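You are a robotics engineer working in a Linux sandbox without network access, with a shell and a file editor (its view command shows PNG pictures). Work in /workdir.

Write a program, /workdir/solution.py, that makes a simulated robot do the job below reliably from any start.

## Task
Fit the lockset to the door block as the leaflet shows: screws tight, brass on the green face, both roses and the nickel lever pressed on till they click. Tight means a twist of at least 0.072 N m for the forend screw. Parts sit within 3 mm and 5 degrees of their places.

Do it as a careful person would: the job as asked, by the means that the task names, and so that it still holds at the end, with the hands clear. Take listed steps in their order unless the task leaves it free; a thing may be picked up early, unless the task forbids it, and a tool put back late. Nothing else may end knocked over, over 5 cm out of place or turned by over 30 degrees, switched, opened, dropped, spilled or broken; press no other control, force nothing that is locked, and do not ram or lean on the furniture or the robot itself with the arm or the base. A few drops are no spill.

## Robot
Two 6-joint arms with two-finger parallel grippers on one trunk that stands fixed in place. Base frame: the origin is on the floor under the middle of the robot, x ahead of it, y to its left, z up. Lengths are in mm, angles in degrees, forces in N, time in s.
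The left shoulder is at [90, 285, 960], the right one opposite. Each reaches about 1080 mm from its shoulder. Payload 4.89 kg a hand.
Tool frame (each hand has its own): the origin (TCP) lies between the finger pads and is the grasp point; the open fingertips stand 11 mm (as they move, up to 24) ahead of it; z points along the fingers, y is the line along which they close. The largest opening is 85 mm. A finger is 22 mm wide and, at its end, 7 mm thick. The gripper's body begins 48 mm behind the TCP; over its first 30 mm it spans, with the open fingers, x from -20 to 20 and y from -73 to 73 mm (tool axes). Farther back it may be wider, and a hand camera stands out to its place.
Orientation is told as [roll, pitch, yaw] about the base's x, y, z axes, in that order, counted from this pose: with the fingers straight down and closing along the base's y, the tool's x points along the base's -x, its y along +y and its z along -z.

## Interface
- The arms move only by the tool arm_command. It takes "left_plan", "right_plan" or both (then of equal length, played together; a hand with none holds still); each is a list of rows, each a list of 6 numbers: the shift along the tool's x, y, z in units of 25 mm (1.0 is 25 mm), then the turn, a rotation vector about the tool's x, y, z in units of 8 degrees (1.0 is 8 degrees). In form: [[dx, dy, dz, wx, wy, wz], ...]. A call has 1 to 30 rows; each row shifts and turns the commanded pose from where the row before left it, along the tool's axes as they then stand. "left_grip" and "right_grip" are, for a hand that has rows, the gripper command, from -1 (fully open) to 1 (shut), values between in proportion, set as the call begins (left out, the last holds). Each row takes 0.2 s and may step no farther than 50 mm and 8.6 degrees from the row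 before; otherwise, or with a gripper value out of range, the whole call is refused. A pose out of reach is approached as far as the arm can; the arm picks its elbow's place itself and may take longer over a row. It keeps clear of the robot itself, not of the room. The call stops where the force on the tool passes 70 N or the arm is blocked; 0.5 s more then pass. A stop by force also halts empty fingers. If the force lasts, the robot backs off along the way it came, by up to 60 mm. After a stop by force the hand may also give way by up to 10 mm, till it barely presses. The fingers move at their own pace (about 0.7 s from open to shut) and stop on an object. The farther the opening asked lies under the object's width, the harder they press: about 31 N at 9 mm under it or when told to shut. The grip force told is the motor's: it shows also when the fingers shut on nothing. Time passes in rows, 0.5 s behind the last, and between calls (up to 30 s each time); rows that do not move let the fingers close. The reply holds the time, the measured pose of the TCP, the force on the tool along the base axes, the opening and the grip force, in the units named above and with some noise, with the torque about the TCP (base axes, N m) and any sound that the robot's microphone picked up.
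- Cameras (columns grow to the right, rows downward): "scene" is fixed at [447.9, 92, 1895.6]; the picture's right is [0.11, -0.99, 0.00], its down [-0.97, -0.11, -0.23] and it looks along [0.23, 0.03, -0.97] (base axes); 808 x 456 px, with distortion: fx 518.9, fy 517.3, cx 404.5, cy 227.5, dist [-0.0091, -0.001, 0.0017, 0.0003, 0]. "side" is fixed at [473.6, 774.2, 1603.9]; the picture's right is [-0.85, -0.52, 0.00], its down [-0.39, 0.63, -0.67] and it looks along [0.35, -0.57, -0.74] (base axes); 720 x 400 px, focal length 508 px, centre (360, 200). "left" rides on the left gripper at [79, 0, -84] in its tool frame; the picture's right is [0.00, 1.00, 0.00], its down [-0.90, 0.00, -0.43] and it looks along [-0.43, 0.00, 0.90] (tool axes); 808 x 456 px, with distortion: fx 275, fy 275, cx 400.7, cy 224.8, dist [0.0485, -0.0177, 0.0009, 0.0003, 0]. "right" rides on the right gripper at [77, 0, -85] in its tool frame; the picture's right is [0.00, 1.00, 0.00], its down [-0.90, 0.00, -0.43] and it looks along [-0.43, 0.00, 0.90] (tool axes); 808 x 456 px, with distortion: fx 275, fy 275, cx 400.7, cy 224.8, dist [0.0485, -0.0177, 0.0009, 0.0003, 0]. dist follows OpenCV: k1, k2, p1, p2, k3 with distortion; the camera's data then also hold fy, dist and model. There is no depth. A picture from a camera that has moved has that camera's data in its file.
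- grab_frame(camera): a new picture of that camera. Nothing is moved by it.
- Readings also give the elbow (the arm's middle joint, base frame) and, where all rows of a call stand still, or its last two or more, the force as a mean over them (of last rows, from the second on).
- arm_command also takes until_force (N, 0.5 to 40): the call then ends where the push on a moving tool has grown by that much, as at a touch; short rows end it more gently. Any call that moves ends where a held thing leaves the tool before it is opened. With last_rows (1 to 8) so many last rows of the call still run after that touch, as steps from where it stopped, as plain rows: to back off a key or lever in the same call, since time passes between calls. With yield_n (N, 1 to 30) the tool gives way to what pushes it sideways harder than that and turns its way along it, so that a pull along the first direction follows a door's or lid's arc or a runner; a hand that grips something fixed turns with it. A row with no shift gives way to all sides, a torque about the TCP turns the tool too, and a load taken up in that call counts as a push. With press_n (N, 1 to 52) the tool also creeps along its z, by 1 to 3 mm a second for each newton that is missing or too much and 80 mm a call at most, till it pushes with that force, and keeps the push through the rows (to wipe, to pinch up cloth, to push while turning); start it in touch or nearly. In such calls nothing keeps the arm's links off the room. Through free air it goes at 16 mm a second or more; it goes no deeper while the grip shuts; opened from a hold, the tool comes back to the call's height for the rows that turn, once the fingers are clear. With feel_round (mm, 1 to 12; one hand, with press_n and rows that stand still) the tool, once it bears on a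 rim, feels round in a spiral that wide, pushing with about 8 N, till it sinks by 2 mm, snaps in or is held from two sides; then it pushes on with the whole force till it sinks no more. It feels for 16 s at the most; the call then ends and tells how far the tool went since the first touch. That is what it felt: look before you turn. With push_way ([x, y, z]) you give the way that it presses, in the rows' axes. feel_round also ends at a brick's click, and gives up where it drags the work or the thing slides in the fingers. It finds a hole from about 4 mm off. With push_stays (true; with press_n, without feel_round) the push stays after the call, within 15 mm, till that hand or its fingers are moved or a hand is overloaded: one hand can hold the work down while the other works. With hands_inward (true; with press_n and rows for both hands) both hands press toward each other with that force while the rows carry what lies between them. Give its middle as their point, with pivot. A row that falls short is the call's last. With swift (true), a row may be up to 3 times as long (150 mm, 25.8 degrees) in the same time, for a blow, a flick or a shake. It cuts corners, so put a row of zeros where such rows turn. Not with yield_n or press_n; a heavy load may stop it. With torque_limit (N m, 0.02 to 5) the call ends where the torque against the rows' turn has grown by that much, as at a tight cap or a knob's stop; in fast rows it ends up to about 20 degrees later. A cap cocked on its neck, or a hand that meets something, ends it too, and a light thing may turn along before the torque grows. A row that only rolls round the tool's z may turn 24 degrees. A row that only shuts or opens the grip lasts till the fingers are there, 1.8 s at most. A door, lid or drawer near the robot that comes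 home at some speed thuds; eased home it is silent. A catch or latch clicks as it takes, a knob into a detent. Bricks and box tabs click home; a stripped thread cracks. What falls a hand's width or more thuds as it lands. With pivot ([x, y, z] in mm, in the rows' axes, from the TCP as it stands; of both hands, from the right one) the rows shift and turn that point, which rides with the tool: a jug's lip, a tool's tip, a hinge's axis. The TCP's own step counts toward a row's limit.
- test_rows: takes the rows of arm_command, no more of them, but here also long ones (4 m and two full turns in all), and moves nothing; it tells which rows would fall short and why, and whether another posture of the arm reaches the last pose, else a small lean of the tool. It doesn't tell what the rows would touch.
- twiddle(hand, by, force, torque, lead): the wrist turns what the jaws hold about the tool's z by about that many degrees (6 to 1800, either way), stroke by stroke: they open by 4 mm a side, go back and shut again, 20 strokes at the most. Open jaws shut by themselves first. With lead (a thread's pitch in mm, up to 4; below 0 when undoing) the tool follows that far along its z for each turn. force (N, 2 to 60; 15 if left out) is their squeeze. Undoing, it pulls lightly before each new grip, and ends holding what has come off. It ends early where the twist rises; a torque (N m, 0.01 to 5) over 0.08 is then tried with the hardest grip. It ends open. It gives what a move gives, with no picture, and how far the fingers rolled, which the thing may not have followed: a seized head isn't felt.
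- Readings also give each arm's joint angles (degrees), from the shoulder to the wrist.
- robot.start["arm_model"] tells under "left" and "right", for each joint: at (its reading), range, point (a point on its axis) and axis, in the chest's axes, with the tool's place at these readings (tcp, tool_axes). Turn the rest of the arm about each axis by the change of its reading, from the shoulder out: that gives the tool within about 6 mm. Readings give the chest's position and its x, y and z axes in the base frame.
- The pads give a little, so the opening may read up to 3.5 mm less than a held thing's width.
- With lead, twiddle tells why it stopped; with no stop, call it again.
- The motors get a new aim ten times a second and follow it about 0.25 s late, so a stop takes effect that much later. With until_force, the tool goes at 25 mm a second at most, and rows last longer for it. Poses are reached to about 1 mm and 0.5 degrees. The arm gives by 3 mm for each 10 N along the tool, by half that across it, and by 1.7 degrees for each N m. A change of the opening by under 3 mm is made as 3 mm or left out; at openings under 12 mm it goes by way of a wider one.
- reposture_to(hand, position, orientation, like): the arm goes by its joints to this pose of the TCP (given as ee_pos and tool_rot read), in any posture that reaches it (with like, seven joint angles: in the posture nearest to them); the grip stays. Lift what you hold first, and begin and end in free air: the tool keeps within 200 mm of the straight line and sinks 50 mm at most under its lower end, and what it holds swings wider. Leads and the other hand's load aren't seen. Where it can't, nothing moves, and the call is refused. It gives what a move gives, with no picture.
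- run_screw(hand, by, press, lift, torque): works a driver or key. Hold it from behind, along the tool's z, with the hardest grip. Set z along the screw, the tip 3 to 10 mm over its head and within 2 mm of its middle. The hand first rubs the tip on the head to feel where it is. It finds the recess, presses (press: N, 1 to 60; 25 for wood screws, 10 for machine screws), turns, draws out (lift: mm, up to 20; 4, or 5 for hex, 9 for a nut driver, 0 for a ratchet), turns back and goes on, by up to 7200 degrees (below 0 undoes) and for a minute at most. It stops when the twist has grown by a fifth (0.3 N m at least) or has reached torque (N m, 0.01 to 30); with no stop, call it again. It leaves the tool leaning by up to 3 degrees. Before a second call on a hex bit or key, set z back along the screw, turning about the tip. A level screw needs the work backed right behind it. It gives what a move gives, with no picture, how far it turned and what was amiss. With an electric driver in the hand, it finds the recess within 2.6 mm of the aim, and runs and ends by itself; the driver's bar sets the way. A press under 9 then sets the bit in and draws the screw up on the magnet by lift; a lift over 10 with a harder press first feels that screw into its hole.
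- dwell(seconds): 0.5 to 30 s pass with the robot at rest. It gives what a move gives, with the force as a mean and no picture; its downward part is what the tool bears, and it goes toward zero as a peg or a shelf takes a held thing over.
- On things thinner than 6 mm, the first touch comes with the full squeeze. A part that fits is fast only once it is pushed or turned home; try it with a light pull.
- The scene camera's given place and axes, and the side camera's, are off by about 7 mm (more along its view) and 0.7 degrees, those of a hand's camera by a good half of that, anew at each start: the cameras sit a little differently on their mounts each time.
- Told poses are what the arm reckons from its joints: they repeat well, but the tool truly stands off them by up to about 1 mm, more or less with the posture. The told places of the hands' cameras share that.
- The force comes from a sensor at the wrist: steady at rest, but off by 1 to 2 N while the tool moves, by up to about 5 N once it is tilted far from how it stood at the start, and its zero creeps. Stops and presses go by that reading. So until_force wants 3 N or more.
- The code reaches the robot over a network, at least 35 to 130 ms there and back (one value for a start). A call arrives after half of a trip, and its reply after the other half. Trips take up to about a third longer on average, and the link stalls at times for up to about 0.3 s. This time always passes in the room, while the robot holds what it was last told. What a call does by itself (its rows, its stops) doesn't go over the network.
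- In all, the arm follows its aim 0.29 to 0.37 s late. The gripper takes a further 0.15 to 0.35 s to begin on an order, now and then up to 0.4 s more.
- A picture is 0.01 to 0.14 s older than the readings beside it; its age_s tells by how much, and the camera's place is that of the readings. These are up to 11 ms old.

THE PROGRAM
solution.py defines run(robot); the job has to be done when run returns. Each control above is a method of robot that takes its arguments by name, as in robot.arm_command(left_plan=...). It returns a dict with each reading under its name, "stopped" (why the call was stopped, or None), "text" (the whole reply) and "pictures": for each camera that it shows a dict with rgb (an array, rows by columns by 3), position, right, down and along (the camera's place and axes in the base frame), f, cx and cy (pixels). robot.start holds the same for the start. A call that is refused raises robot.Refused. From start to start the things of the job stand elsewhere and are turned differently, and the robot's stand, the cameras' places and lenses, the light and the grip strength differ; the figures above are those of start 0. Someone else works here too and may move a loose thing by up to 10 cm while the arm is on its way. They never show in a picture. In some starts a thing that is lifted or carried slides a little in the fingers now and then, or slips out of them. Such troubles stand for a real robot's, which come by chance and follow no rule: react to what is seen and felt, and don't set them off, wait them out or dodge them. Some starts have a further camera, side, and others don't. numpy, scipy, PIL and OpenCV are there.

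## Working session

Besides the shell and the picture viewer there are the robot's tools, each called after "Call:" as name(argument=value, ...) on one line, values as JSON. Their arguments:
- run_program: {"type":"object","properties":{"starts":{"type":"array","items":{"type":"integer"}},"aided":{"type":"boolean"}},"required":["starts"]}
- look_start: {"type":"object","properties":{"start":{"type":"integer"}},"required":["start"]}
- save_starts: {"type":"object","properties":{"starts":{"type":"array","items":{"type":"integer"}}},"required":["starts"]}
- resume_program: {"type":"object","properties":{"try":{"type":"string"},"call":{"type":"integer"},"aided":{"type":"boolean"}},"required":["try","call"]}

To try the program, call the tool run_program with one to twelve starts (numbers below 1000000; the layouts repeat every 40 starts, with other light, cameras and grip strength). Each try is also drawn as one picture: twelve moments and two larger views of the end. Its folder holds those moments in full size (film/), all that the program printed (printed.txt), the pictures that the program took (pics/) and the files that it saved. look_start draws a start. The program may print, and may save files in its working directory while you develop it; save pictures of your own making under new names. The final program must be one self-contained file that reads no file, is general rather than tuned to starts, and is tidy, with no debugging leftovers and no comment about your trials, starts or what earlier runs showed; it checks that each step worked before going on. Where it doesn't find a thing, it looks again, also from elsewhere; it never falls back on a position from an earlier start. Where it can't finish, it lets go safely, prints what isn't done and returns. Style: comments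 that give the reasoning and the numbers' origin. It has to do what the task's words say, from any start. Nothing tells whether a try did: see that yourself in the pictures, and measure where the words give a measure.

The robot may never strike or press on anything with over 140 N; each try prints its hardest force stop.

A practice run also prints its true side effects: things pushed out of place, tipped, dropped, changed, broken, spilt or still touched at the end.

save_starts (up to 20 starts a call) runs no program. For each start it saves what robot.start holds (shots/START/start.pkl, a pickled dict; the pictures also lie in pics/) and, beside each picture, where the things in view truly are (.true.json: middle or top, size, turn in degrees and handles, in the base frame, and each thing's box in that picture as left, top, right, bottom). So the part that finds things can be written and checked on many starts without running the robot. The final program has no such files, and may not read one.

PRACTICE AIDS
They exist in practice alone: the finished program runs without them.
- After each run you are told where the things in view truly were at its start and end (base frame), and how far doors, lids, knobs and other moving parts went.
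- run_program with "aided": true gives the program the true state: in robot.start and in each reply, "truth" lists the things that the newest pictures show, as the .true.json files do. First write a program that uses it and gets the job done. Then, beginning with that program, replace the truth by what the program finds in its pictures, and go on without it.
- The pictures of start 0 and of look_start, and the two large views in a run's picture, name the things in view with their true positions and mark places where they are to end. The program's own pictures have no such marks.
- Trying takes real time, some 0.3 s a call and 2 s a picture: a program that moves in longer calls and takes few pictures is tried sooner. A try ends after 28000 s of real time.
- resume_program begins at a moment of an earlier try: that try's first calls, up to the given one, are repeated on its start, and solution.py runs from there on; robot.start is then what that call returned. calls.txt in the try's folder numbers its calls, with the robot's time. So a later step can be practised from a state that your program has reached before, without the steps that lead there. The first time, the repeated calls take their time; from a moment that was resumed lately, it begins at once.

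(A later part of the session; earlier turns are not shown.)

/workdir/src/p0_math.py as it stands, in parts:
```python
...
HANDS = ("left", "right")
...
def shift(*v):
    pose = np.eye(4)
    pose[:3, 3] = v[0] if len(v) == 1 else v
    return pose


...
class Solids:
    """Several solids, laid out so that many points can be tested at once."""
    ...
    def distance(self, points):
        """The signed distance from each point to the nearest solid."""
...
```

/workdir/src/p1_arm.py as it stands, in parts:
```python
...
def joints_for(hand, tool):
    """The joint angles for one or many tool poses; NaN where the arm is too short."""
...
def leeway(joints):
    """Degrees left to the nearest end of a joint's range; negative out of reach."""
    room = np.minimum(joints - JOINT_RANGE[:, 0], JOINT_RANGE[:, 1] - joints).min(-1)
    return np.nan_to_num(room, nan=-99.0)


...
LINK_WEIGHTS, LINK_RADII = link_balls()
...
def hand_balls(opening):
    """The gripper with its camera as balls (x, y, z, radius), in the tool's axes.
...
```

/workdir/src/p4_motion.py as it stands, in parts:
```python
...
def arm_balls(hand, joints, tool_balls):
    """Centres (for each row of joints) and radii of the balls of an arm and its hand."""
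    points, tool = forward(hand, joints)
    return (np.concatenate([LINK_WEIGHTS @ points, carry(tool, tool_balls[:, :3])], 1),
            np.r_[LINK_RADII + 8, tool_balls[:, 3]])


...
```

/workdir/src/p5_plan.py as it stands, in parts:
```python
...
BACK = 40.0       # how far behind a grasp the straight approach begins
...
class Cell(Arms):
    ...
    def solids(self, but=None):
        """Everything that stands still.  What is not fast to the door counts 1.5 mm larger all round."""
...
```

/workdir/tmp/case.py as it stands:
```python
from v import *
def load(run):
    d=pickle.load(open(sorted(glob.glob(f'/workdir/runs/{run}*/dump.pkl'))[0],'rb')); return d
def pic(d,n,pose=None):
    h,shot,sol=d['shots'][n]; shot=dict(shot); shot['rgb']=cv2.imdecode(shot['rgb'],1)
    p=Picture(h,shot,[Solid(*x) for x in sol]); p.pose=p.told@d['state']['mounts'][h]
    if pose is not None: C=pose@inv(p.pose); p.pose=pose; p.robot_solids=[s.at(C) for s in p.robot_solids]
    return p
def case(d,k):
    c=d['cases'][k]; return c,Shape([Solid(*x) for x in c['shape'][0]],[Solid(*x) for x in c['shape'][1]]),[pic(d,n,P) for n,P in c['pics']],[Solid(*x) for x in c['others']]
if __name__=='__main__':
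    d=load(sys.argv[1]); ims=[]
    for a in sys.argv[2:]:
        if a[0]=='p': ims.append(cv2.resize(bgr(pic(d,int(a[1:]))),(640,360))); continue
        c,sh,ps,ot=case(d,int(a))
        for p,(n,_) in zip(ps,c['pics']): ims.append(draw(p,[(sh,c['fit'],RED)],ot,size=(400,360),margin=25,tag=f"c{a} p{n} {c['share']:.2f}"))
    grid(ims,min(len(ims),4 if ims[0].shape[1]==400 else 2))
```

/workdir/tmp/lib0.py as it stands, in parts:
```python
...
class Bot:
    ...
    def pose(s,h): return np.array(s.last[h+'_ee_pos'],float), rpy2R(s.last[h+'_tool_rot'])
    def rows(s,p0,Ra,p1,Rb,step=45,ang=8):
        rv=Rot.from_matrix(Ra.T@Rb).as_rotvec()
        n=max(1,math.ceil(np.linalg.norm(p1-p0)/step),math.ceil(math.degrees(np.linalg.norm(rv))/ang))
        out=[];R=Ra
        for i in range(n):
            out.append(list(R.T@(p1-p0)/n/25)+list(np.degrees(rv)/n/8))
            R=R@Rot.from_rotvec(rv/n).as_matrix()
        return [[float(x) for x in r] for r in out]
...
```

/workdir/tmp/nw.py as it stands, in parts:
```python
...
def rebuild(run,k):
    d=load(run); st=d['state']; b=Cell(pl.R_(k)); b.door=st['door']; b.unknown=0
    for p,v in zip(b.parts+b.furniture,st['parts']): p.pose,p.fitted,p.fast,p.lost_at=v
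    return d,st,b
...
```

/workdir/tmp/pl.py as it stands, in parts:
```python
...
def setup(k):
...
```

View /workdir/runs/069_start25/film.png

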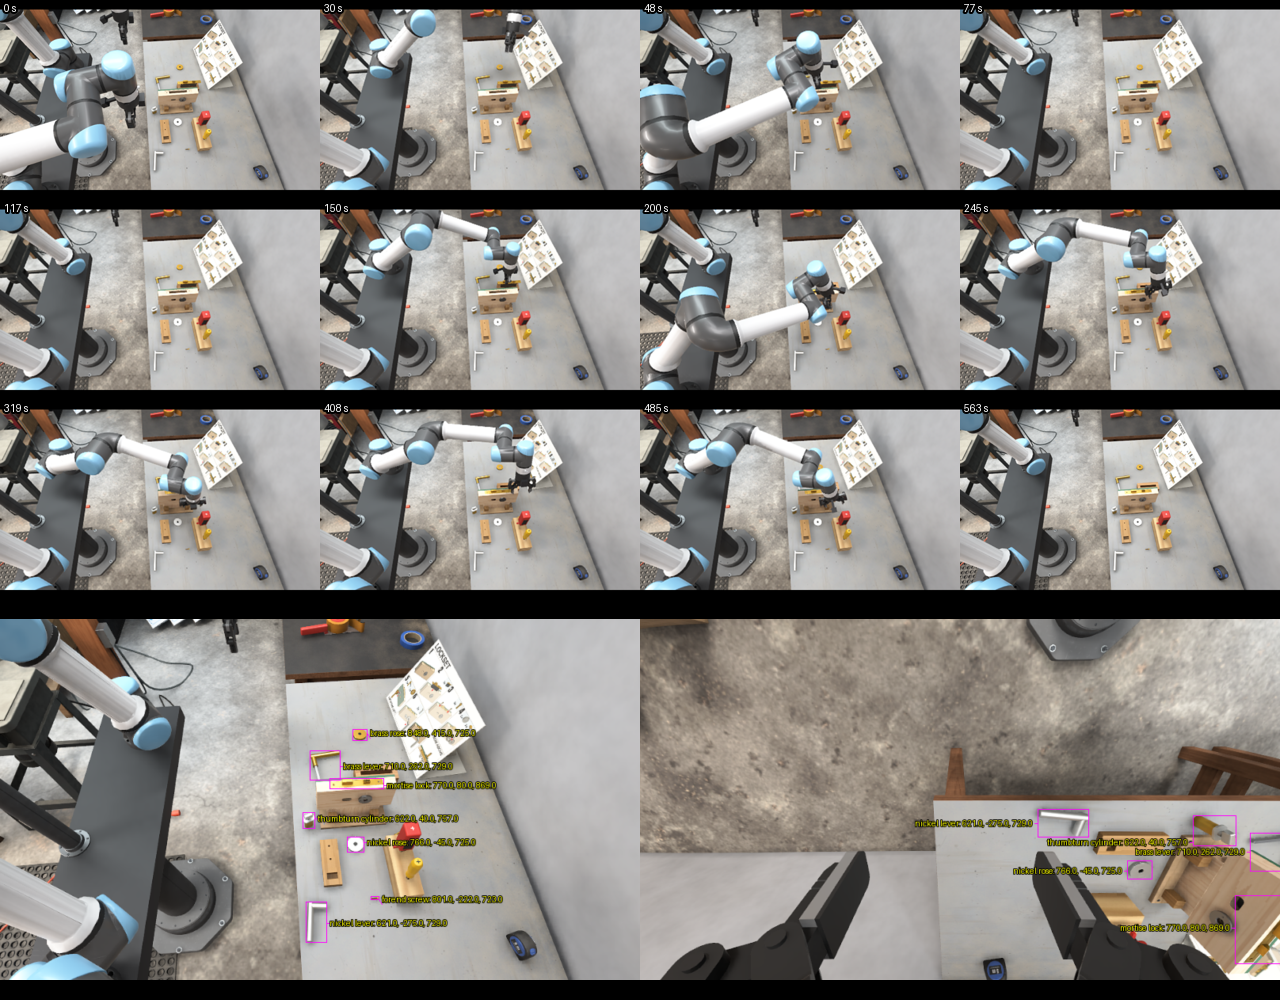

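```bash
cd /workdir; cat tmp/pk3.py; cat src/p2_parts.py
```

```text
from nw import *
run,k,i=sys.argv[1],int(sys.argv[2]),int(sys.argv[3])
d,st,b=rebuild(run,k); p=b.parts[i]
if p.pose is None: p.pose=pl.setup(k).parts[i].pose
print([(q.name,q.pose[:3,3].round(),round(np.degrees(np.arctan2(q.pose[1,0],q.pose[0,0])))) for q in b.furniture]); print({n:[(t['centre'],t.get('yaw')) for t in v] for n,v in d['truths'].items() if 'driver' in n or 'bar' in n or 'tool' in n})
S=b.solids(p); rows=[]
for h in HANDS:
  for gi,g in enumerate(p.grasps+p.nips):
    t=p.pose@g.pose; W=np.array([t@shift(0,0,-BACK),t@shift(0,0,-BACK/2),t,shift(0,0,g.lift)@t]); J=joints_for(h,W); lw=leeway(J).min()
    if lw>-5:
        c,r=arm_balls(h,J,hand_balls(g.opening)); D=np.array([Solids([s]).distance(c)-r for s in S]); D[:,:,:7]=99; D[:,:,len(LINK_RADII):len(LINK_RADII)+18]*=10
        si,wi,bi=np.unravel_index(D.argmin(),D.shape)
        rows.append((min(lw,6+2*D.min()),h,gi,round(lw,1),round(D.min(),1),'way',wi,'ball',bi,'solid',si,S[si].size.round(),t[:3,2].round(2),round(g.width,1)))
for r in sorted(rows,key=lambda r:-r[0])[:14]: print(*r[1:])

# ---------------------------------------------------------------------------
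# The things.  Sizes were measured in close pictures from the hand cameras.
# The door's axes: origin in the middle of its upper edge, x along that edge
# from the cylinder's hole toward the spindle's, y out of the green face, z up.
# Every part's axes are laid so that it goes home along its own -z.
# ---------------------------------------------------------------------------

TABLE = 720.0
DOOR_HEIGHT = 180.0
FACE = 22.1                    # half the door's thickness
SPINDLE = np.array([30.0, 0.0, -57.0])
OVAL = np.array([-27.0, 0.0, -57.0])
SCREW_HOLES = (68.0, -68.0)
PLATE, ROSE_HEIGHT = 6.4, 10.0  # how far a rose's base plate and the rose stand off the door


class Shape:
    """Solids, flat marks on them (holes, painted lines), and how many turns about z change nothing."""

    def __init__(self, solids, marks=(), turns=1):
        self.solids, self.marks = solids, list(marks)
        self.twins = np.array([turn(Z, 360 * k / turns) for k in range(turns)])
        self.balls = np.concatenate([s.balls() for s in solids])
        self.middle = np.average([s.pose[:3, 3] for s in solids], 0, [s.size.prod() for s in solids])
        self.radius = np.linalg.norm(self.balls[:, :3] - self.middle, axis=1).max() + 5

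    def at(self, pose):
        return [s.at(pose) for s in self.solids]


def mark(middle, out, length, width, rounded=False):
    return Solid(frame(middle, out, X), (length, width, 0), rounded * width / 2)


DOOR = Shape(
    [box((-120, 120), (-FACE, FACE), (-112, 0)), box((-85, 85), (-FACE, FACE), (-169, -112)),
     box((-110, 110), (-60, 60), (-180, -169)), bar(SPINDLE - (FACE + PLATE) * Y, SPINDLE + (FACE + PLATE) * Y, 43.2),
     box((55.5, 82.5), (-45, 45), (-169, -131.4)), box((-82.5, -55.5), (-45, 45), (-169, -131.4))],
    [mark((0, 0, 0), Z, 160.8, 22.8), mark((0, 0, -3.2), Z, 108.6, 14.2), mark((0, 14.1, 0), Z, 240, 0)]
    + [mark((x, 0, -3.2), Z, 4.3, 4.3, True) for x in SCREW_HOLES]
    + [mark(OVAL + FACE * out, out, 31.2, 18.1, True) for out in (Y, -Y)]
    + [mark(SPINDLE + (FACE + PLATE) * out, out, 13, 13, True) for out in (Y, -Y)])
LOCK = Shape([box((-80, 80), (-11, 11), (-2.6, 0)), box((-54, 54), (-6.5, 6.5), (-78.5, -2.6)),
              box((-44, -12), (-4.7, 4.7), (0, 18)), box((20.2, 39.6), (-5.8, 5.8), (0, 12.5))],
             [mark((x, 0, 0), Z, 5.4, 5.4, True) for x in SCREW_HOLES]
             + [mark(OVAL + 6.5 * out, out, 31.2, 18.1, True) for out in (Y, -Y)]
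             + [mark(SPINDLE + 6.5 * out, out, 19, 19, True) for out in (Y, -Y)])
SCREW = Shape([bar((0, 0, -4.5), (0, 0, 0), 8), bar((0, 0, -24), (0, 0, -4.5), 4.5)], [mark((0, 0, 0), Z, 5.3, 5.3, True)])
ROSE = Shape([bar((0, 0, 0), (0, 0, ROSE_HEIGHT), 51.6)],
             [mark((0, 0, ROSE_HEIGHT), Z, 12.1, 12.1, True), mark((0, 0, 0), -Z, 45, 45, True)], turns=24)
CYLINDER = Shape([box((-14.8, 14.8), (-8.3, 8.3), (-46, 0), 8.3), box((-19.3, 19.3), (-12.7, 12.7), (0, 3.5), 12.7),
                  bar((0, 0, 3.5), (0, 0, 11), 10.7), box((-13, 13), (-5, 5), (11, 27))], turns=2)
NICKEL_LEVER = Shape([bar((-8.8, 0, 46), (99.8, 0, 46), 18.7), bar((0, 0, 0), (0, 0, 46), 18)],
                     [mark((0, 0, 0), -Z, 8.6, 8.6)])
BRASS_LEVER = Shape(NICKEL_LEVER.solids + [box((-4, 4), (-4, 4), (-86.3, 0))])

# What else stands on the table, each with its origin on the table top.
LOCK_IN_BLOCK = shift(0, 0, 90.8)
SLOTTED_BLOCK = Shape([box((-75, 75), (-30, 30), (0, 43.6))], turns=2)
LOADED_BLOCK = Shape(SLOTTED_BLOCK.solids + LOCK.at(LOCK_IN_BLOCK), [m.at(LOCK_IN_BLOCK) for m in LOCK.marks])
DRILLED_BLOCK = Shape([box((-75, 75), (-28, 28), (0, 18))], turns=2)
TOOL_BLOCK = Shape([box((-95, 95), (-35, 35), (0, 70)), box((21, 63), (-21, 21), (100, 226), 6),
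                    bar((-42, 0, 100), (-42, 0, 196), 30)])
# The two drivers in it spin at a touch, so they are given more room; the electric one's way bar stands out at its sides.
DRIVERS = Shape([bar((42, 0, 70), (42, 0, 230), 62), box((34, 50), (-39, 39), (98, 118)), bar((-42, 0, 70), (-42, 0, 200), 40)])
LEAFLET = Shape([box((0, 300), (-210, 210), (-2, 0)).at(shift(0, 0, 5.5) @ turn(Y, -60)), box((5, 193), (-210, 210), (0, 1))])

# The door's clamp is screwed to the table, so the table and the wall behind it are known with the door.
TABLE_CORNER, TABLE_SIZE = shift(-200, -650, -DOOR_HEIGHT), (560, 1300)  # less the strip by the wall
LEAFLET_PATCH = shift(120, -150, -DOOR_HEIGHT), (385, 790)               # it stands behind the door, facing it
FLOOR = box((-1000, -197), (-1500, 1500), (-182, -180))                  # the speckled floor shows through here
# The strip by the wall is not searched, and is kept clear of, 10 cm high, whatever may lie there.
WALL = [box((520, 700), (-3000, 3000), (-900, 1500)), box((360, 520), (-650, 650), (-DOOR_HEIGHT, -80))]


def resting(shape, axis, degrees):
    """The pose in which a shape, tipped so far, lies on a table at height 0."""
    pose = turn(axis, degrees)
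    low = min((s.pose[2, 3] - np.abs(s.pose[2, :3]) @ (s.size / 2 - s.corner * (X + Y))
               - s.corner * np.linalg.norm(s.pose[2, :2])) for s in shape.at(pose))
    return shift(0, 0, -low) @ pose


SCREW_LYING = resting(SCREW, Y, -83.5)   # on the rim of its head and on its tip


class Grasp:
    """A way to hold a part: the tool's pose in the part's axes, and the part's width there."""

    def __init__(self, pose, width, fits=True, spare=12, cost=0.0, lift=45.0):
        """fits tells whether the part can be put home so; spare is how much wider the fingers open.

        lift is how far it is raised straight up at first: the lock stands 32 mm deep in its block.
        """
        self.pose, self.width, self.opening = pose, width, min(width + spare, 85)
        self.fits, self.cost, self.lift, self.failed = fits, cost, lift, False

    def but(self, pose):
        """This grasp as it has turned out."""
        grasp = copy.copy(self)
        grasp.pose = pose
        return grasp


def pinch(point, closing, approach, tilt, depth, width, cost=0.0, **more):
    """The grasp in which the pads meet a part at point, and reach depth past it along approach.

    Tilted about the closing line, they do so with one corner, and the point lies
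    as far inside the pad's end as inside its side.
    """
    sine, cosine = abs(math.sin(math.radians(tilt))), math.cos(math.radians(tilt))
    inside = min(depth / (sine + cosine), 11) if tilt else 11
    ahead = (depth - inside * sine) / cosine
    return Grasp(frame(point, approach, np.cross(closing, approach)) @ turn(Y, tilt)
                 @ shift(np.sign(tilt) * (11 - inside), 0, ahead - fingertip(width)), width,
                 cost=cost + abs(tilt) / 40, **more)


class Part:
    """A loose thing: its shape, the ways to hold it, its place on the door, and where it is now."""

    def __init__(self, name, shape, brass, rests, grasps=(), home=None, stroke=0.0, short=0.0, nips=()):
        """rests are the ways it can lie, the likeliest first.  nips are further grasps, to get it out of a corner.

        brass tells its colour where that is needed to know it, and is None elsewhere.
        At stroke from its home it is still some 4 mm clear of the hole's rim.  A light
        push leaves it short of home by so much: the rest takes a snap, or the thread.
        """
        self.name, self.shape, self.brass, self.rests = name, shape, brass, rests
        self.home, self.stroke, self.short = home, stroke, short
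        own = Solids(shape.solids)

        def leaves_room(grasp):
            return all((own.distance(carry(grasp.pose @ shift(0, 0, -back), balls[:, :3])) > balls[:, 3] - 0.6).all()
                       for back, balls in [(0, hand_balls(grasp.width + 2))]
                       + [(back, hand_balls(grasp.opening)) for back in (0, 15, 30)])

        self.grasps, self.nips = list(filter(leaves_room, grasps)), list(filter(leaves_room, nips))
        self.pose = None              # where it lies or sits, in the base frame, if that is known
        self.hand = self.grasp = None  # while it is held
        self.lost_at = None           # where it was last known to be, once it is missed
        self.misses = []              # where the fingers found nothing to hold
        self.fitted = False           # it sits in the door, though perhaps not yet home
        self.fast = not short         # it has snapped or been tightened, if it has to
        self.fitters = HANDS

    def same(self, a, b):
        """Whether it would lie at about the same place at these two poses."""
        return np.linalg.norm(carry(a, self.shape.middle) - carry(b, self.shape.middle)) < 0.3 * self.shape.radius + 4

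    def credit(self, seen):
        """How far a fit is to be believed: less where the fingers have come up empty before."""
        return seen.share - 0.08 * sum(self.same(seen.pose, miss) for miss in self.misses)

    def lose(self, pose):
        self.lost_at = carry(pose, self.shape.middle)
        self.pose = self.hand = self.grasp = None
        self.fitted, self.fast = False, not self.short


def lock_grasps():
    grasps = [pinch((-24, 0, 9), side * Y, -Z, tilt, 7.5, 10, spare=10)
              for side in (-1, 1) for tilt in (-35, -20, 0, 20, 35)]
    # Lying flat, it can only be taken across its whole height, between the two bolts.
    grasps += [pinch((4, 0, -39.2), a * Z, b * Y, tilt, 5, 78.5, fits=False)
               for a, b in itertools.product((-1, 1), repeat=2) for tilt in (-40, -20, 0, 20, 40)]
    return grasps


def screw_grasps():
    """Across the head, which lies near the pads' edge so that most of the shank stands free."""
    return [Grasp(frame((0, 0, -2), -X, side * Z) @ turn(Y, side * lean)
                  @ shift(side * aside, 0, depth - fingertip(8.8)), 8.8, spare=8, cost=(side < 0) + abs(lean) / 20)
            for side in (1, -1) for lean, aside, depth in ((-6.5, 6, 3.3), (-14, 3, 1.5), (5, 6, 2.4))]


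def screw_nips():
    """Where it lies hemmed in, a leaning hand can nip it from any side and carry it to a better place."""
    down = SCREW_LYING[:3, :3].T @ -Z
    return [pinch((0, 0, -11), closing, down, tilt, 2.4, 26 * abs(closing[2]) + 8.8 * abs(closing[1]),
                  spare=6, fits=False, cost=3 * abs(closing[2]), lift=14)
            for closing in (turn(down, askew)[:3, 1] for askew in range(0, 360, 4))
            for tilt in (-56, -50, -44, -38, -32, -20, 0, 20, 32, 38, 44, 50, 56)]


def cylinder_grasps():
    tilts = (-70, -55, -40, -25, -12, 0, 12, 25, 40, 55, 70)
    grasps = [pinch((0, 0, 22), X, -Z, tilt, 10, 28.3) for tilt in tilts]
    grasps += [pinch((0, 0, 21), Y, -Z, tilt, 9, 10, cost=2) for tilt in tilts]
    return grasps + [pinch((0, 0, -24), closing, side * approach, tilt, 7, width, fits=False)
                     for closing, approach, width in ((X, Y, 29.6), (Y, X, 16.6))
                     for side in (-1, 1) for tilt in (-40, -20, 0, 20, 40)]


def lever_grasps():
    # Flat on the corner, the pads square the lever up and push right behind its neck.
    grasps = [pinch((0, 0, 40), side * Y, turn(Y, angle)[:3, 0], 0, 14, 18.7, spare=16)
              for side in (-1, 1) for angle in (-18, 0, 20, 40, 60, 80)]
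    # By the neck alone, the hand may lean along the door.
    grasps += [pinch((0, 0, 24), side * turn(Z, angle)[:3, 1], turn(Z, angle)[:3, 0], 0, 10, 18, cost=3)
               for side in (-1, 1) for angle in (-40, -22, 22, 40)]
    for a, b in itertools.product((-1, 1), repeat=2):
        grasps += [pinch((0, 0, 22), a * X, b * Y, tilt, 8, 18, fits=False) for tilt in (-30, 0, 30)]
        grasps += [pinch((along, 0, 46), a * closing, b * approach, tilt, 8, 18.7, fits=False)
                   for along in (40, 65) for closing, approach in ((Z, Y), (Y, Z))
                   for tilt in (-45, -25, 0, 25, 45)]
    return grasps


def nips_round(points, axis, widths, depth):
    """Grasps from all round an axis, at these points on it.  widths are those across the axis, the larger one first."""
    grasps = []
    for point, roll, tilt in itertools.product(points, range(0, 360, 20), (-50, -25, 0, 25, 50)):
        closing, approach = (frame(0 * Z, axis, X + Z) @ turn(Z, roll))[:3, :2].T
        width = widths[1] + (widths[0] - widths[1]) * abs(math.cos(math.radians(roll)))
        grasps += [pinch(point, side * closing, approach, tilt, depth, width, fits=False, spare=10, lift=20)
                   for side in (-1, 1)]
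    return grasps


def lock_nips():
    """By the faces of the case, from below and from its ends."""
    ways = [((x, 0, -66), Z) for x in (-40, 0, 40)] + [((-42 * end, 0, z), end * X) for end in (-1, 1) for z in (-25, -62)]
    return [pinch(point, side * Y, approach, tilt, 16, 13, fits=False)
            for point, approach in ways for side in (-1, 1) for tilt in (-50, -25, 0, 25, 50)]


def make_parts():
    """The parts, in the order in which the leaflet fits them."""
    def on_face(place, side, height, x):
        return frame(place + side * (FACE + height) * Y, side * Y, x)

    def rose(name, side):
        # The fingertips stay 3.5 mm off the rose's back, or they meet the door before it snaps.
        grasps = [pinch((0, 0, 7), Y, -Z, tilt, 3.5, 51.6) for tilt in (-50, -35, -20, 0, 20, 35, 50)]
        grasps += [pinch((0, 0, 5), X, Z, tilt, 3.5, 51.6, fits=False) for tilt in (-40, -20, 0, 20, 40)]
        nips = [pinch((0, 0, 5), Y, side * X, tilt, 6, 51.6, fits=False) for side in (-1, 1) for tilt in (-30, -15, 0, 15, 30)]
        return Part(name, ROSE, side > 0, [resting(ROSE, X, 0), resting(ROSE, X, 180)], grasps,
                    on_face(SPINDLE, side, 0, Z), 11, 2.0, nips)

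    def lever(name, side, shape, stroke, short):
        return Part(name, shape, side > 0, [resting(shape, X, -90), resting(shape, X, 90)], lever_grasps(),
                    on_face(SPINDLE, side, ROSE_HEIGHT, -Z), stroke, short,
                    nips_round([(30, 0, 46), (55, 0, 46), (80, 0, 46)], X, (18.7, 18.7), 6)
                    + nips_round([(0, 0, 18)], Z, (18, 18), 6))

    return [
        Part("mortise lock", LOCK, None, [resting(LOCK, X, tip) for tip in (86.6, -86.6, 0)],
             lock_grasps(), shift(0, 0, -0.5), 83, nips=lock_nips()),
        *[Part(name + " forend screw", SCREW, True, [SCREW_LYING], screw_grasps(), shift(x, 0, 3.5), 23.5, 10.0,
               screw_nips())
          for name, x in zip(("far", "near"), SCREW_HOLES)],
        rose("nickel rose", -1),
        Part("thumbturn cylinder", CYLINDER, None, [resting(CYLINDER, X, 0), resting(CYLINDER, X, 84.5)],
             cylinder_grasps(), on_face(OVAL, -1, 0, X), 50, nips=nips_round([(0, 0, -20), (0, 0, -34)], Z, (29.6, 16.6), 6)),
        rose("brass rose", 1),
        lever("brass lever", 1, BRASS_LEVER, 91, 0.0),
        lever("nickel lever", -1, NICKEL_LEVER, 27, 2.4)]


def make_furniture():
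    """What else is on the table, the tallest first."""
    across = [pinch((x, 0, 34), Y, -Z, tilt, 12, 60) for x in (-55, -28, 0, 28, 55) for tilt in (-35, -15, 0, 15, 35)]
    return [Part("leaflet", LEAFLET, None, [np.eye(4)]), Part("tool block", TOOL_BLOCK, None, [np.eye(4)]),
            Part("slotted block", SLOTTED_BLOCK, None, [np.eye(4)], across),
            Part("drilled block", DRILLED_BLOCK, None, [np.eye(4)])]
```

```bash
cd /workdir; cat src/p1_arm.py; sed -n 1,110p src/p4_motion.py
```

```text
# ---------------------------------------------------------------------------
# The arms.  The lengths and ranges are those of robot.start["arm_model"]; the
# left arm is the mirror image of the right one.
# ---------------------------------------------------------------------------

ARM_BASE = np.array([60.0, -420.0, 960.0])
UPPER_ARM, FOREARM, WRIST_OUT, WRIST_ON, TOOL_LENGTH = 425.0, 392.0, 134.0, 100.0, 242.0
# The shoulder's ranges are cut to the space before the robot, and the fifth
# joint's so that the wrist keeps to one posture, well off its singularities.
JOINT_RANGE = np.array([[-75, 100], [-60, 112], [10, 160], [-63, 270], [12, 164], [-172, 172]], float)
TOOL_AT_ZERO = np.array([[-1.0, 0, 0], [0, 0, 1], [0, 1, 0]])
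MIRROR = np.diag([1.0, -1, 1, 1])
TOOL_DOWN = np.diag([-1.0, 1, -1])


def spin(axis, radians):
    """Rotation matrices about one of the base's axes, for an array of angles."""
    i, j = (axis + 1) % 3, (axis + 2) % 3
    out = np.zeros(np.shape(radians) + (3, 3))
    out[..., axis, axis] = 1
    out[..., i, i] = out[..., j, j] = np.cos(radians)
    out[..., j, i] = np.sin(radians)
    out[..., i, j] = -np.sin(radians)
    return out


def forward(hand, joints):
    """For rows of joint angles: the arm's seven corner points, and the tool's pose."""
    q = np.radians(np.atleast_2d(joints))
    axes = spin(2, q[:, 0])
    across = axes[:, :, 1]
    axes = axes @ spin(1, q[:, 1])
    elbow = ARM_BASE + UPPER_ARM * axes[:, :, 2]
    axes = axes @ spin(1, q[:, 2])
    wrist = elbow + FOREARM * axes[:, :, 2]
    axes = axes @ spin(1, -q[:, 3])
    last = wrist + WRIST_OUT * across + WRIST_ON * axes[:, :, 0]
    axes = axes @ spin(0, -q[:, 4])
    tool = np.tile(np.eye(4), (len(q), 1, 1))
    tool[:, :3, 3] = last + TOOL_LENGTH * axes[:, :, 1]
    tool[:, :3, :3] = axes @ spin(1, q[:, 5]) @ TOOL_AT_ZERO
    points = np.stack([ARM_BASE + 138 * across, elbow + 138 * across, elbow + 7 * across,
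                       wrist + 7 * across, wrist + WRIST_OUT * across, last, tool[:, :3, 3]], 1)
    if hand == "left":
        return points * [1, -1, 1], MIRROR @ tool @ MIRROR
    return points, tool


def joints_for(hand, tool):
    """The joint angles for one or many tool poses; NaN where the arm is too short."""
    if hand == "left":
        tool = MIRROR @ tool @ MIRROR
    last = tool[..., :3, 3] - TOOL_LENGTH * tool[..., :3, 2] - ARM_BASE
    with np.errstate(invalid="ignore"):
        radial = np.sqrt(last[..., 0] ** 2 + last[..., 1] ** 2 - WRIST_OUT ** 2)
        q1 = np.arctan2(last[..., 1], last[..., 0]) - np.arctan2(WRIST_OUT, radial)
        m = spin(2, -q1) @ tool[..., :3, :3] @ TOOL_AT_ZERO.T
        q5 = np.arccos(np.clip(m[..., 1, 1], -1, 1))
        pitch = np.arctan2(-m[..., 0, 1], -m[..., 2, 1])
        q6 = np.arctan2(-m[..., 1, 0], m[..., 1, 2])
        out, up = radial - WRIST_ON * np.cos(pitch), last[..., 2] + WRIST_ON * np.sin(pitch)
        q3 = np.arccos((out ** 2 + up ** 2 - UPPER_ARM ** 2 - FOREARM ** 2) / (2 * UPPER_ARM * FOREARM))
        q2 = np.arctan2(out, up) - np.arctan2(FOREARM * np.sin(q3), UPPER_ARM + FOREARM * np.cos(q3))
    joints = np.degrees(np.stack([q1, q2, q3, q2 + q3 - pitch, q5, q6], -1))
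    joints[..., 3] = (joints[..., 3] + 76) % 360 - 76
    return joints


def leeway(joints):
    """Degrees left to the nearest end of a joint's range; negative out of reach."""
    room = np.minimum(joints - JOINT_RANGE[:, 0], JOINT_RANGE[:, 1] - joints).min(-1)
    return np.nan_to_num(room, nan=-99.0)


def link_balls():
    """Balls along the links, as weights of the corner points, and their radii."""
    weights, radii = [], []
    for a, b, first, last, count, radius in (
            (0, 1, 0.15, 1.0, 7, 56), (2, 1, 0.1, 1.25, 3, 62), (2, 3, 0.12, 0.9, 8, 58), (2, 3, 1.03, 1.03, 1, 58),
            (3, 4, 0.2, 0.7, 3, 44), (4, 5, -0.25, 0.75, 4, 44), (5, 6, -0.1, 0.2, 4, 41)):
        for share in np.linspace(first, last, count):
            weights.append(np.eye(7)[a] * (1 - share) + np.eye(7)[b] * share)
            radii.append(radius)
    return np.array(weights), np.array(radii, float)


LINK_WEIGHTS, LINK_RADII = link_balls()
LONG_LINKS = 18  # so many of these balls make up the upper arm, the elbow and the forearm
FINGER_BALLS = 18  # so many of a hand's balls make up the two fingers' ends


def fingertip(opening):
    """How far the fingertips stand ahead of the TCP: they swing on links 57 mm long."""
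    return 24.1 - 57 + math.sqrt(57 ** 2 - (opening / 2 - 6) ** 2)


def hand_balls(opening):
    """The gripper with its camera as balls (x, y, z, radius), in the tool's axes.

    Each radius includes the berth that this piece is to be given: next to none
    at the fingertips, more farther back, where an error of angle counts.
    """
    tip, half = fingertip(opening), opening / 2
    finger = [(x, half + 3.5, tip - 3.5, 3.5) for x in (-7.5, 0, 7.5)]
    finger += [(x, half + 6.5, tip - back, 7) for x in (-4.5, 4.5) for back in (12, 22, 32)]
    finger += [(x, half + out, tip - 45, 11) for x in (-5, 5) for out in (10, 22)]
    outer = 52 + 0.14 * opening
    finger += [(0, (half + 22 + outer) / 2, (tip - 113) / 2, 19), (0, outer - 4, -74, 22)]
    balls = [(x, side * y, z, r) for x, y, z, r in finger for side in (-1, 1)]
    balls += [(0, y, -68, 24) for y in (-22, 0, 22)] + [(0, y, -98, 38) for y in (-20, 20)]
    balls += [(0, 0, -130, 47), (0, 0, -162, 48), (-40, 0, -104, 30), (55, 0, -108, 22), (88, 0, -98, 29)]
    return np.array(balls, float)


def hand_solids(opening):
    """What of the gripper can stand in a camera's line of sight."""
    tip, half = fingertip(opening), opening / 2
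    solids = [box((-22, 22), (-66, 66), (-100, -46)), bar((0, 0, -260), (0, 0, -95), 80)]
    for side in (0, 180):
        solids += [s.at(turn(Z, side)) for s in (
            box((-11.5, 11.5), (half - 0.3, half + 8), (tip - 38, tip + 0.5)),
            box((-11.5, 11.5), (half + 6, half + 14), (tip - 38, tip - 5)),
            box((-16, 16), (half, half + 36), (-50, tip - 36)))]
    return solids



def arm_solids(hand, joints, tool, opening):
    """What of an arm can stand in a camera's line of sight."""
    points = forward(hand, joints)[0][0]
    links = [bar(points[a], points[b], diameter) for a, b, diameter in (
        (0, 1, 115), (1, 2, 125), (2, 3, 90), (3, 4, 95), (4, 5, 95))]
    return links + [s.at(tool) for s in hand_solids(opening)]

# ---------------------------------------------------------------------------
# Moving without touching anything.
# ---------------------------------------------------------------------------

# The trunk and the beam that bears the arms, and the table as an endless slab.
FIXED = [bar((0, 0, 0), (0, 0, 1050), 400), box((-150, 180), (-500, 500), (700, 900)),
         box((250, 3000), (-3000, 3000), (0, TABLE))]
JOINT_COST = np.array([1.6, 1.6, 1.2, 0.8, 0.8, 0.5])  # about how far a degree moves things


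def arm_balls(hand, joints, tool_balls):
    """Centres (for each row of joints) and radii of the balls of an arm and its hand."""
    points, tool = forward(hand, joints)
    return (np.concatenate([LINK_WEIGHTS @ points, carry(tool, tool_balls[:, :3])], 1),
            np.r_[LINK_RADII + 8, tool_balls[:, 3]])


class Space:
    """What one arm, with these balls riding on its tool, has to keep clear of."""

    def __init__(self, hand, tool_balls, solids, other=None):
        self.hand, self.tool_balls, self.solids, self.other = hand, tool_balls, Solids(solids), other

    def clearance(self, joints, grasping=False):
        """The narrowest gap for each row of joint angles; negative where it touches.

        In a grasp the fingers are placed far more exactly than the rest, so their gaps
        then count several times over, and those of the links less than half.
        """
        centres, radii = arm_balls(self.hand, joints, self.tool_balls)
        first = 7  # the upper arm stays far from everything but the other arm
        gaps = self.solids.distance(centres[:, first:]) - radii[first:]
        riding = len(LINK_RADII)
        if grasping:
            links, fingers, _ = np.split(gaps, [riding - first, riding - first + FINGER_BALLS], axis=1)
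            links[links > 0] *= 0.4
            fingers *= 10
        gap = gaps.min(1)
        own = np.linalg.norm(centres[:, riding:, None] - centres[:, None, 2:LONG_LINKS:2], axis=-1)
        gap = np.minimum(gap, (own - radii[riding:, None] - radii[2:LONG_LINKS:2]).min((1, 2)) + 10)
        if self.other is not None:
            between = cdist(centres.reshape(-1, 3), self.other[:, :3]) - self.other[:, 3]
            gap = np.minimum(gap, (between.min(1).reshape(len(centres), -1) - radii).min(1))
        return gap

    def route(self, start, goal, known, over=None):
        """Joint angles to pass through from start to goal, or None.

        The shortest way through a cloud of postures, the known ones among them, is sought,
        and its legs are only tested when they come up.  The berth narrows toward the two
        ends as far as these themselves are hemmed in.  If over is a box, the tool stays
        in it, or as near to it as at the ends.
        """
        ends = np.array([start, goal])
        end_gap, end_tool = self.clearance(ends), forward(self.hand, ends)[1]
        over = over and Solids([over])

        def free(joints, berth):
            places = forward(self.hand, joints)[1][:, :3, 3]
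            away = cdist(places, end_tool[:, :3, 3])
            clear = self.clearance(joints) >= np.minimum(berth, (end_gap - 1.5 + berth / 120 * away).min(1))
            return clear & (not over or over.distance(places) < max(0, *over.distance(end_tool[:, :3, 3]) + 10))

        def leg_free(a, b, berth):
            count = math.ceil(np.abs((b - a) * JOINT_COST).max() * 9 / berth) + 2
            return free(np.linspace(a, b, count), berth).all()

        if leg_free(start, goal, 18):
            return ends
        rng = np.random.default_rng(0)
        lifted = joints_for(self.hand, np.array([
            shift(-inward, 0, up) @ tool @ shift(0, 0, -back) for tool in end_tool
            for up, back, inward in ((0, 50, 0), (0, 110, 0), (60, 0, 0), (60, 50, 20), (130, 0, 30),
                                     (130, 60, 60), (220, 40, 120), (60, 120, 100))]))
        for spread, berth in ((12, 18), (30, 18), (16, 10), (24, 10)):
            between = start + rng.uniform(-0.1, 1.1, (150, 6)) * (goal - start) + rng.normal(0, spread, (150, 6))
            by_the_ends = np.repeat(ends, 30, 0) + rng.normal(0, spread / 2, (60, 6))
            nodes = np.r_[known, lifted, between - [0, 10, 0, 0, 0, 0], by_the_ends]
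            nodes = nodes[leeway(nodes) > 0]
            nodes = np.r_[ends, nodes[free(nodes, berth)]]
            cost = cdist(nodes * JOINT_COST, nodes * JOINT_COST) + 3
            tested = set()
            for _ in range(400):
                length, before = dijkstra(cost, indices=0, return_predecessors=True)
                if not np.isfinite(length[1]):
                    break
                path = [1]
                while path[0]:
                    path.insert(0, before[path[0]])
                for a, b in zip(path, path[1:]):
                    if (a, b) not in tested and not leg_free(nodes[a], nodes[b], berth):
                        cost[a, b] = cost[b, a] = 0
                        break
                    tested.add((a, b))
                else:
                    return nodes[path]
        return None


class Arms:
    """The robot's controls, in poses."""

    def __init__(self, robot):
        self.robot, self.now = robot, robot.start
        self.snaps = 0    # how many snaps have been heard so far

    def call(self, control, **arguments):
        try:
            reply = getattr(self.robot, control)(**arguments)
```

```bash
cd /workdir/tmp; cat nw.py; cat pl.py | head -50; python pk3.py 069_start25 25 1 2>&1 | tail -20
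```

```text
from case import *
import pl
for f in ('p4_motion','p5_plan'): exec(compile(open(f'/workdir/src/{f}.py').read(),f'/workdir/src/{f}.py','exec'))
def rebuild(run,k):
    d=load(run); st=d['state']; b=Cell(pl.R_(k)); b.door=st['door']; b.unknown=0
    for p,v in zip(b.parts+b.furniture,st['parts']): p.pose,p.fitted,p.fast,p.lost_at=v
    return d,st,b
def settool(b,h,T,op):
    j=joints_for(h,T); b.now=dict(b.now); b.now[h+'_ee_pos']=T[:3,3]; b.now[h+'_tool_rot']=Rotation.from_matrix(T[:3,:3]@TOOL_DOWN).as_euler('xyz',degrees=True); b.now[h+'_joint angles']=np.insert(j,2,0); b.now[h+'_opening']=op
if __name__=='__main__':
    d,st,b=rebuild('057_start7',7)
    for n,op in ((79,85),(80,18.7)):
        p=pic(d,n); settool(b,p.hand,p.told@inv(st['lenses'][p.hand]),op); print(p.hand,b.joints(p.hand),b.tool(p.hand)[:3,3],b.tool(p.hand)[:3,2])
    sp=Space('left',b.riding('left'),b.solids(),b.bulk('right'))
    a,g=b.joints('left'),joints_for('left',PARKED['left']); print(g,sp.clearance(np.array([a,g])))
    print(sp.clearance(np.linspace(a,g,20)))
    print(sp.route(a,g,a[None])); print(sp.route(g,a,a[None]))
    c,r=arm_balls('left',a,b.riding('left')); S=b.solids(); D=np.array([Solids([s]).distance(c[0])-r for s in S]); D[:,:7]=99; print(np.unravel_index(D.argmin(),D.shape),D.min()); o=b.bulk('right'); E=cdist(c[0],o[:,:3])-o[:,3]-r[:,None]; print(E.min(),np.unravel_index(E.argmin(),E.shape))
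from v import *
import v
for f in ('p4_motion','p5_plan'): exec(compile(open(f'/workdir/src/{f}.py').read(),f'/workdir/src/{f}.py','exec'))
from t4 import lever_pose
LAY=pickle.load(open('layouts.pkl','rb'))
class R_:
    def __init__(s,k): s.start=pickle.load(open(f'/workdir/shots/{k}/start.pkl','rb'))
def setup(k):
    D,T=LAY[k]
    b=Cell(R_(k)); b.door=D; b.unknown=0; at=lambda t,z,dy=0: shift(*t['centre'][:2],z)@turn(Z,t['yaw']+dy)
    P=b.parts; F=b.furniture
    P[0].pose=at(T['mortise lock'][0],810.8,90); F[2].pose=at(T['mortise lock'][0],720,90)
    for p,t in zip(P[1:3],T['forend screw']): p.pose=at(t,720,SY)@p.rests[0]@shift(0,0,12); p.pose[2,3]=720+p.rests[0][2,3]
    P[3].pose=at(T['nickel rose'][0],720); P[5].pose=at(T['brass rose'][0],720); P[4].pose=at(T['thumbturn cylinder'][0],766,90)
    for p,br in ((P[6],1),(P[7],0)): t=T[p.name][0]; p.pose=lever_pose(t['centre'],t['yaw'],br)
    F[0].pose=at(T['leaflet'][0],720,90)@shift(-96,0,0) if 'leaflet' in T else D@shift(245,250,-180)
    t=T.get('electric cross screwdriver',[None])[0]
    if t: F[1].pose=at(t,720,180)@shift(-42,0,0)
    F[3].pose=at(T['drilled block'][0],720) if 'drilled block' in T else D@shift(-90,-180,-180)@turn(Z,90)
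    return b
SY=0
if __name__=='__main__':
  for k in [int(a) for a in sys.argv[1:]]:
    b=setup(k); out=f'{k}:'; t0=time.time(); blk=b.furniture[2]
    for i,p in enumerate(b.parts):
        if i==6:
            old=blk.pose; goals,cost=b.near(old,160,3000); ok=gaps(blk.shape,goals,b.sweep(p))>6
            if gaps(blk.shape,old[None],b.sweep(p))[0]<4:
                try: h,g,tw,goal=b.shove(blk,goals[ok],cost[ok]/5); out+=f' [blk {h[0]} {apart(old,goal)[0]:.0f},{apart(old,goal)[1]:.0f}]'; blk.pose=goal
                except NoWay: out+=' [blk NOWAY]'
        if i==7: p.fitters=('right',)
        w,ch=b.chain(p)
        out+=f" {i}"+(''.join(s[0][0] for s in ch)+f'{w:.0f}' if ch else f"NONE({len(b.picks(p,p.grasps+p.nips,p.pose,b.solids(p)))})")
        p.pose=b.homes(p)[0]; p.fitted=True
        if i in (3,5): out+=f"p{max(b.presses(p,h)[0] for h in HANDS):.0f}"
        if i==6 and apart(old,blk.pose)[0]>40:
            goals,cost=b.near(old,38,600)
            try: h,g,tw,goal=b.shove(blk,goals,cost/5); out+=f' [back {h[0]} {apart(old,goal)[0]:.0f}]'; blk.pose=goal
            except NoWay: out+=' [back NOWAY]'
    out+=f" P{b.presses(b.parts[6],'left')[0]:.0f},{b.presses(b.parts[7],'right')[0]:.0f}"
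    print(out,f'{time.time()-t0:.0f}s',flush=True)
[('leaflet', array([1006.,  398.,  720.]), 5), ('tool block', array([ 893., -147.,  719.]), 92), ('slotted block', array([874., 206., 718.]), 0), ('drilled block', array([ 681., -101.,  719.]), 90)]
{'electric cross screwdriver': [([890.0, -102.0, 879.0], -88.0)], 'way bar (green end pushed in: it drives in; red: o': [([886.0, -102.0, 828.0], None)], 'cross screwdriver': [([894.0, -186.0, 821.0], -88.0)], 'electric cross screwdriver shaft': [([891.0, -102.0, 775.0], None)], 'tool block': [([893.0, -145.0, 755.0], -88.0)]}
right 830 62.2 27.5 way 2 ball 34 solid 2 [2750. 6000.  720.] [ 0.34 -0.04 -0.94] 27.3
right 817 62.3 27.5 way 2 ball 34 solid 2 [2750. 6000.  720.] [ 0.34 -0.02 -0.94] 27.2
right 843 62.0 27.5 way 2 ball 34 solid 2 [2750. 6000.  720.] [ 0.34 -0.07 -0.94] 27.2
right 804 62.4 27.5 way 2 ball 34 solid 2 [2750. 6000.  720.] [ 0.34  0.01 -0.94] 27.1
right 856 61.9 27.4 way 2 ball 34 solid 2 [2750. 6000.  720.] [ 0.33 -0.09 -0.94] 27.0
right 791 62.5 27.4 way 2 ball 34 solid 2 [2750. 6000.  720.] [ 0.34  0.03 -0.94] 26.8
right 869 61.7 27.3 way 2 ball 34 solid 2 [2750. 6000.  720.] [ 0.32 -0.11 -0.94] 26.6
right 778 62.6 27.3 way 2 ball 34 solid 2 [2750. 6000.  720.] [ 0.34  0.05 -0.94] 26.3
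right 882 61.5 27.2 way 2 ball 34 solid 2 [2750. 6000.  720.] [ 0.31 -0.13 -0.94] 26.1
right 895 61.3 27.2 way 2 ball 34 solid 2 [2750. 6000.  720.] [ 0.3  -0.16 -0.94] 26.1
right 765 62.7 27.1 way 2 ball 34 solid 2 [2750. 6000.  720.] [ 0.33  0.08 -0.94] 25.8
right 752 62.8 27.0 way 2 ball 34 solid 2 [2750. 6000.  720.] [ 0.33  0.1  -0.94] 25.1
right 739 62.8 26.7 way 2 ball 34 solid 2 [2750. 6000.  720.] [ 0.32  0.12 -0.94] 24.3
right 726 62.9 26.5 way 2 ball 34 solid 2 [2750. 6000.  720.] [ 0.31  0.14 -0.94] 23.3
```

```bash
cd /workdir/tmp; cat > pk4.py <<'E'
from nw import *
run,k,i,j=sys.argv[1],int(sys.argv[2]),int(sys.argv[3]),int(sys.argv[4])
d,st,b=rebuild(run,k); p=b.parts[i]
p.pose=pl.setup(k).parts[j].pose
print(p.pose[:3,3], p.pose[:3,2])
S=b.solids(p); rows=[]
for h in HANDS:
  for gi,g in enumerate(p.grasps+p.nips):
    t=p.pose@g.pose; W=np.array([t@shift(0,0,-BACK),t@shift(0,0,-BACK/2),t,shift(0,0,g.lift)@t]); J=joints_for(h,W); lw=leeway(J).min()
    if lw>-5:
        c,r=arm_balls(h,J,hand_balls(g.opening)); D=np.array([Solids([s]).distance(c)-r for s in S]); D[:,:,:7]=99; D[:,:,len(LINK_RADII):len(LINK_RADII)+18]*=10
        si,wi,bi=np.unravel_index(D.argmin(),D.shape)
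        rows.append((min(lw,6+2*D.min()),h,gi,round(lw,1),round(D.min(),1),'way',wi,'ball',bi,'solid',si,S[si].size.round(),t[:3,2].round(2),t[:3,0].round(2),round(g.width,1)))
for h in HANDS:
  for r in sorted([r for r in rows if r[1]==h],key=lambda r:-r[0])[:10]: print(*r[1:])
print(len(LINK_RADII))
E
python pk4.py 069_start25 25 1 2; python pl.py 25
```

```text
[901.35  -9.99 724.95] [-0.8   0.58  0.11]
left 4 9.6 -7.3 way 2 ball 57 solid 30 [193.  73.  73.] [ 0.11 -0.08 -0.99] [ 0.8  -0.58  0.13] 8.8
left 193 -1.4 -19.1 way 2 ball 66 solid 3 [240.  44. 112.] [-0.01 -0.34 -0.94] [ 0.03  0.94 -0.34] 26.3
left 780 -1.4 -19.5 way 3 ball 69 solid 33 [ 62.  62. 160.] [-0.01 -0.34 -0.94] [-0.03 -0.94  0.34] 26.3
left 180 5.5 -21.8 way 2 ball 66 solid 3 [240.  44. 112.] [ 0.01 -0.34 -0.94] [-0.03  0.94 -0.34] 25.8
left 767 5.5 -21.8 way 2 ball 66 solid 3 [240.  44. 112.] [ 0.01 -0.34 -0.94] [ 0.03 -0.94  0.34] 25.8
left 455 20.0 -23.4 way 2 ball 20 solid 13 [32.  9. 18.] [ 0.34  0.05 -0.94] [0.93 0.13 0.34] 24.3
left 1038 22.3 -23.4 way 2 ball 20 solid 13 [32.  9. 18.] [ 0.34  0.05 -0.94] [-0.93 -0.13 -0.34] 24.3
left 167 10.0 -23.9 way 2 ball 66 solid 3 [240.  44. 112.] [ 0.04 -0.34 -0.94] [-0.1   0.93 -0.34] 25.1
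left 754 10.0 -23.9 way 2 ball 66 solid 3 [240.  44. 112.] [ 0.04 -0.34 -0.94] [ 0.1  -0.93  0.34] 25.1
left 442 20.6 -24.4 way 0 ball 59 solid 33 [ 62.  62. 160.] [ 0.33  0.07 -0.94] [0.92 0.2  0.34] 25.1
right 585 18.5 -13.8 way 2 ball 57 solid 30 [193.  73.  73.] [ 0.29 -0.18 -0.94] [ 0.8  -0.5   0.34] 10.6
right 598 15.6 -15.0 way 2 ball 18 solid 33 [ 62.  62. 160.] [ 0.28 -0.2  -0.94] [ 0.76 -0.55  0.34] 8.8
right 572 20.9 -16.7 way 2 ball 57 solid 30 [193.  73.  73.] [ 0.3  -0.16 -0.94] [ 0.83 -0.44  0.34] 12.3
right 547 30.0 -18.2 way 0 ball 58 solid 3 [240.  44. 112.] [ 0.5  -0.18 -0.85] [ 0.8  -0.29  0.53] 15.6
right 1128 35.5 -18.2 way 0 ball 59 solid 3 [240.  44. 112.] [ 0.5  -0.18 -0.85] [-0.8   0.29 -0.53] 15.6
right 4 1.6 -18.5 way 2 ball 18 solid 33 [ 62.  62. 160.] [ 0.11 -0.08 -0.99] [ 0.8  -0.58  0.13] 8.8
right 535 24.7 -18.6 way 0 ball 58 solid 3 [240.  44. 112.] [ 0.59 -0.17 -0.79] [ 0.76 -0.22  0.62] 17.1
right 1114 40.5 -18.6 way 0 ball 59 solid 3 [240.  44. 112.] [ 0.59 -0.17 -0.79] [-0.76  0.22 -0.62] 17.1
right 559 23.1 -18.6 way 2 ball 57 solid 30 [193.  73.  73.] [ 0.31 -0.14 -0.94] [ 0.86 -0.38  0.34] 14.0
right 1142 23.1 -18.6 way 2 ball 56 solid 30 [193.  73.  73.] [ 0.31 -0.14 -0.94] [-0.86  0.38 -0.34] 14.0
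30
25: 0l22 1r20 2l7 3r21p22 4r21 5l21p21 [blk l 19,1] 6lrl1 7lr11 P22,22 2s
```

```bash
cd /workdir/tmp; ls ../runs/069_start25/*.pkl; cat > pk4.py <<'E'
from nw import *
run,k,call,i=sys.argv[1],int(sys.argv[2]),int(sys.argv[3]),int(sys.argv[4])
d,st,b=rebuild(run,k); st=pickle.load(open(f'/workdir/runs/{run}/state{call}.pkl','rb'))
for p,v in zip(b.parts+b.furniture,st['parts']): p.pose,p.fitted,p.fast,p.lost_at=v
p=b.parts[i]
print(p.pose[:3,3], p.pose[:3,2], b.furniture[1].pose)
S=b.solids(p); rows=[]
for h in HANDS:
  for gi,g in enumerate(p.grasps+p.nips):
    t=p.pose@g.pose; W=np.array([t@shift(0,0,-BACK),t@shift(0,0,-BACK/2),t,shift(0,0,g.lift)@t]); J=joints_for(h,W); lw=leeway(J).min()
    if lw>-5:
        c,r=arm_balls(h,J,hand_balls(g.opening)); D=np.array([Solids([s]).distance(c)-r for s in S]); D[:,:,:7]=99; D[:,:,len(LINK_RADII):len(LINK_RADII)+18]*=10
        si,wi,bi=np.unravel_index(D.argmin(),D.shape)
        rows.append((min(lw,6+2*D.min()),h,gi,round(lw,1),round(D.min(),1),'way',wi,'ball',bi,'solid',si,S[si].size.round(),t[:3,2].round(2),t[:3,0].round(2),round(g.width,1)))
for h in HANDS:
  for r in sorted([r for r in rows if r[1]==h],key=lambda r:-r[0])[:10]: print(*r[1:])
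print(len(LINK_RADII)); print(np.c_[np.arange(30,30+len(hand_balls(15))),hand_balls(15)][18:])
E
python pk4.py 069_start25 25 67 1
```

```text
../runs/069_start25/dump.pkl
../runs/069_start25/state101.pkl
../runs/069_start25/state116.pkl
../runs/069_start25/state126.pkl
../runs/069_start25/state136.pkl
../runs/069_start25/state147.pkl
../runs/069_start25/state158.pkl
../runs/069_start25/state168.pkl
../runs/069_start25/state178.pkl
../runs/069_start25/state44.pkl
../runs/069_start25/state67.pkl
../runs/069_start25/state81.pkl
../runs/069_start25/state91.pklTraceback (most recent call last):
  File "/workdir/tmp/pk4.py", line 6, in <module>
    print(p.pose[:3,3], p.pose[:3,2], b.furniture[1].pose)
          ~~~~~~^^^^^^
TypeError: 'NoneType' object is not subscriptable
```

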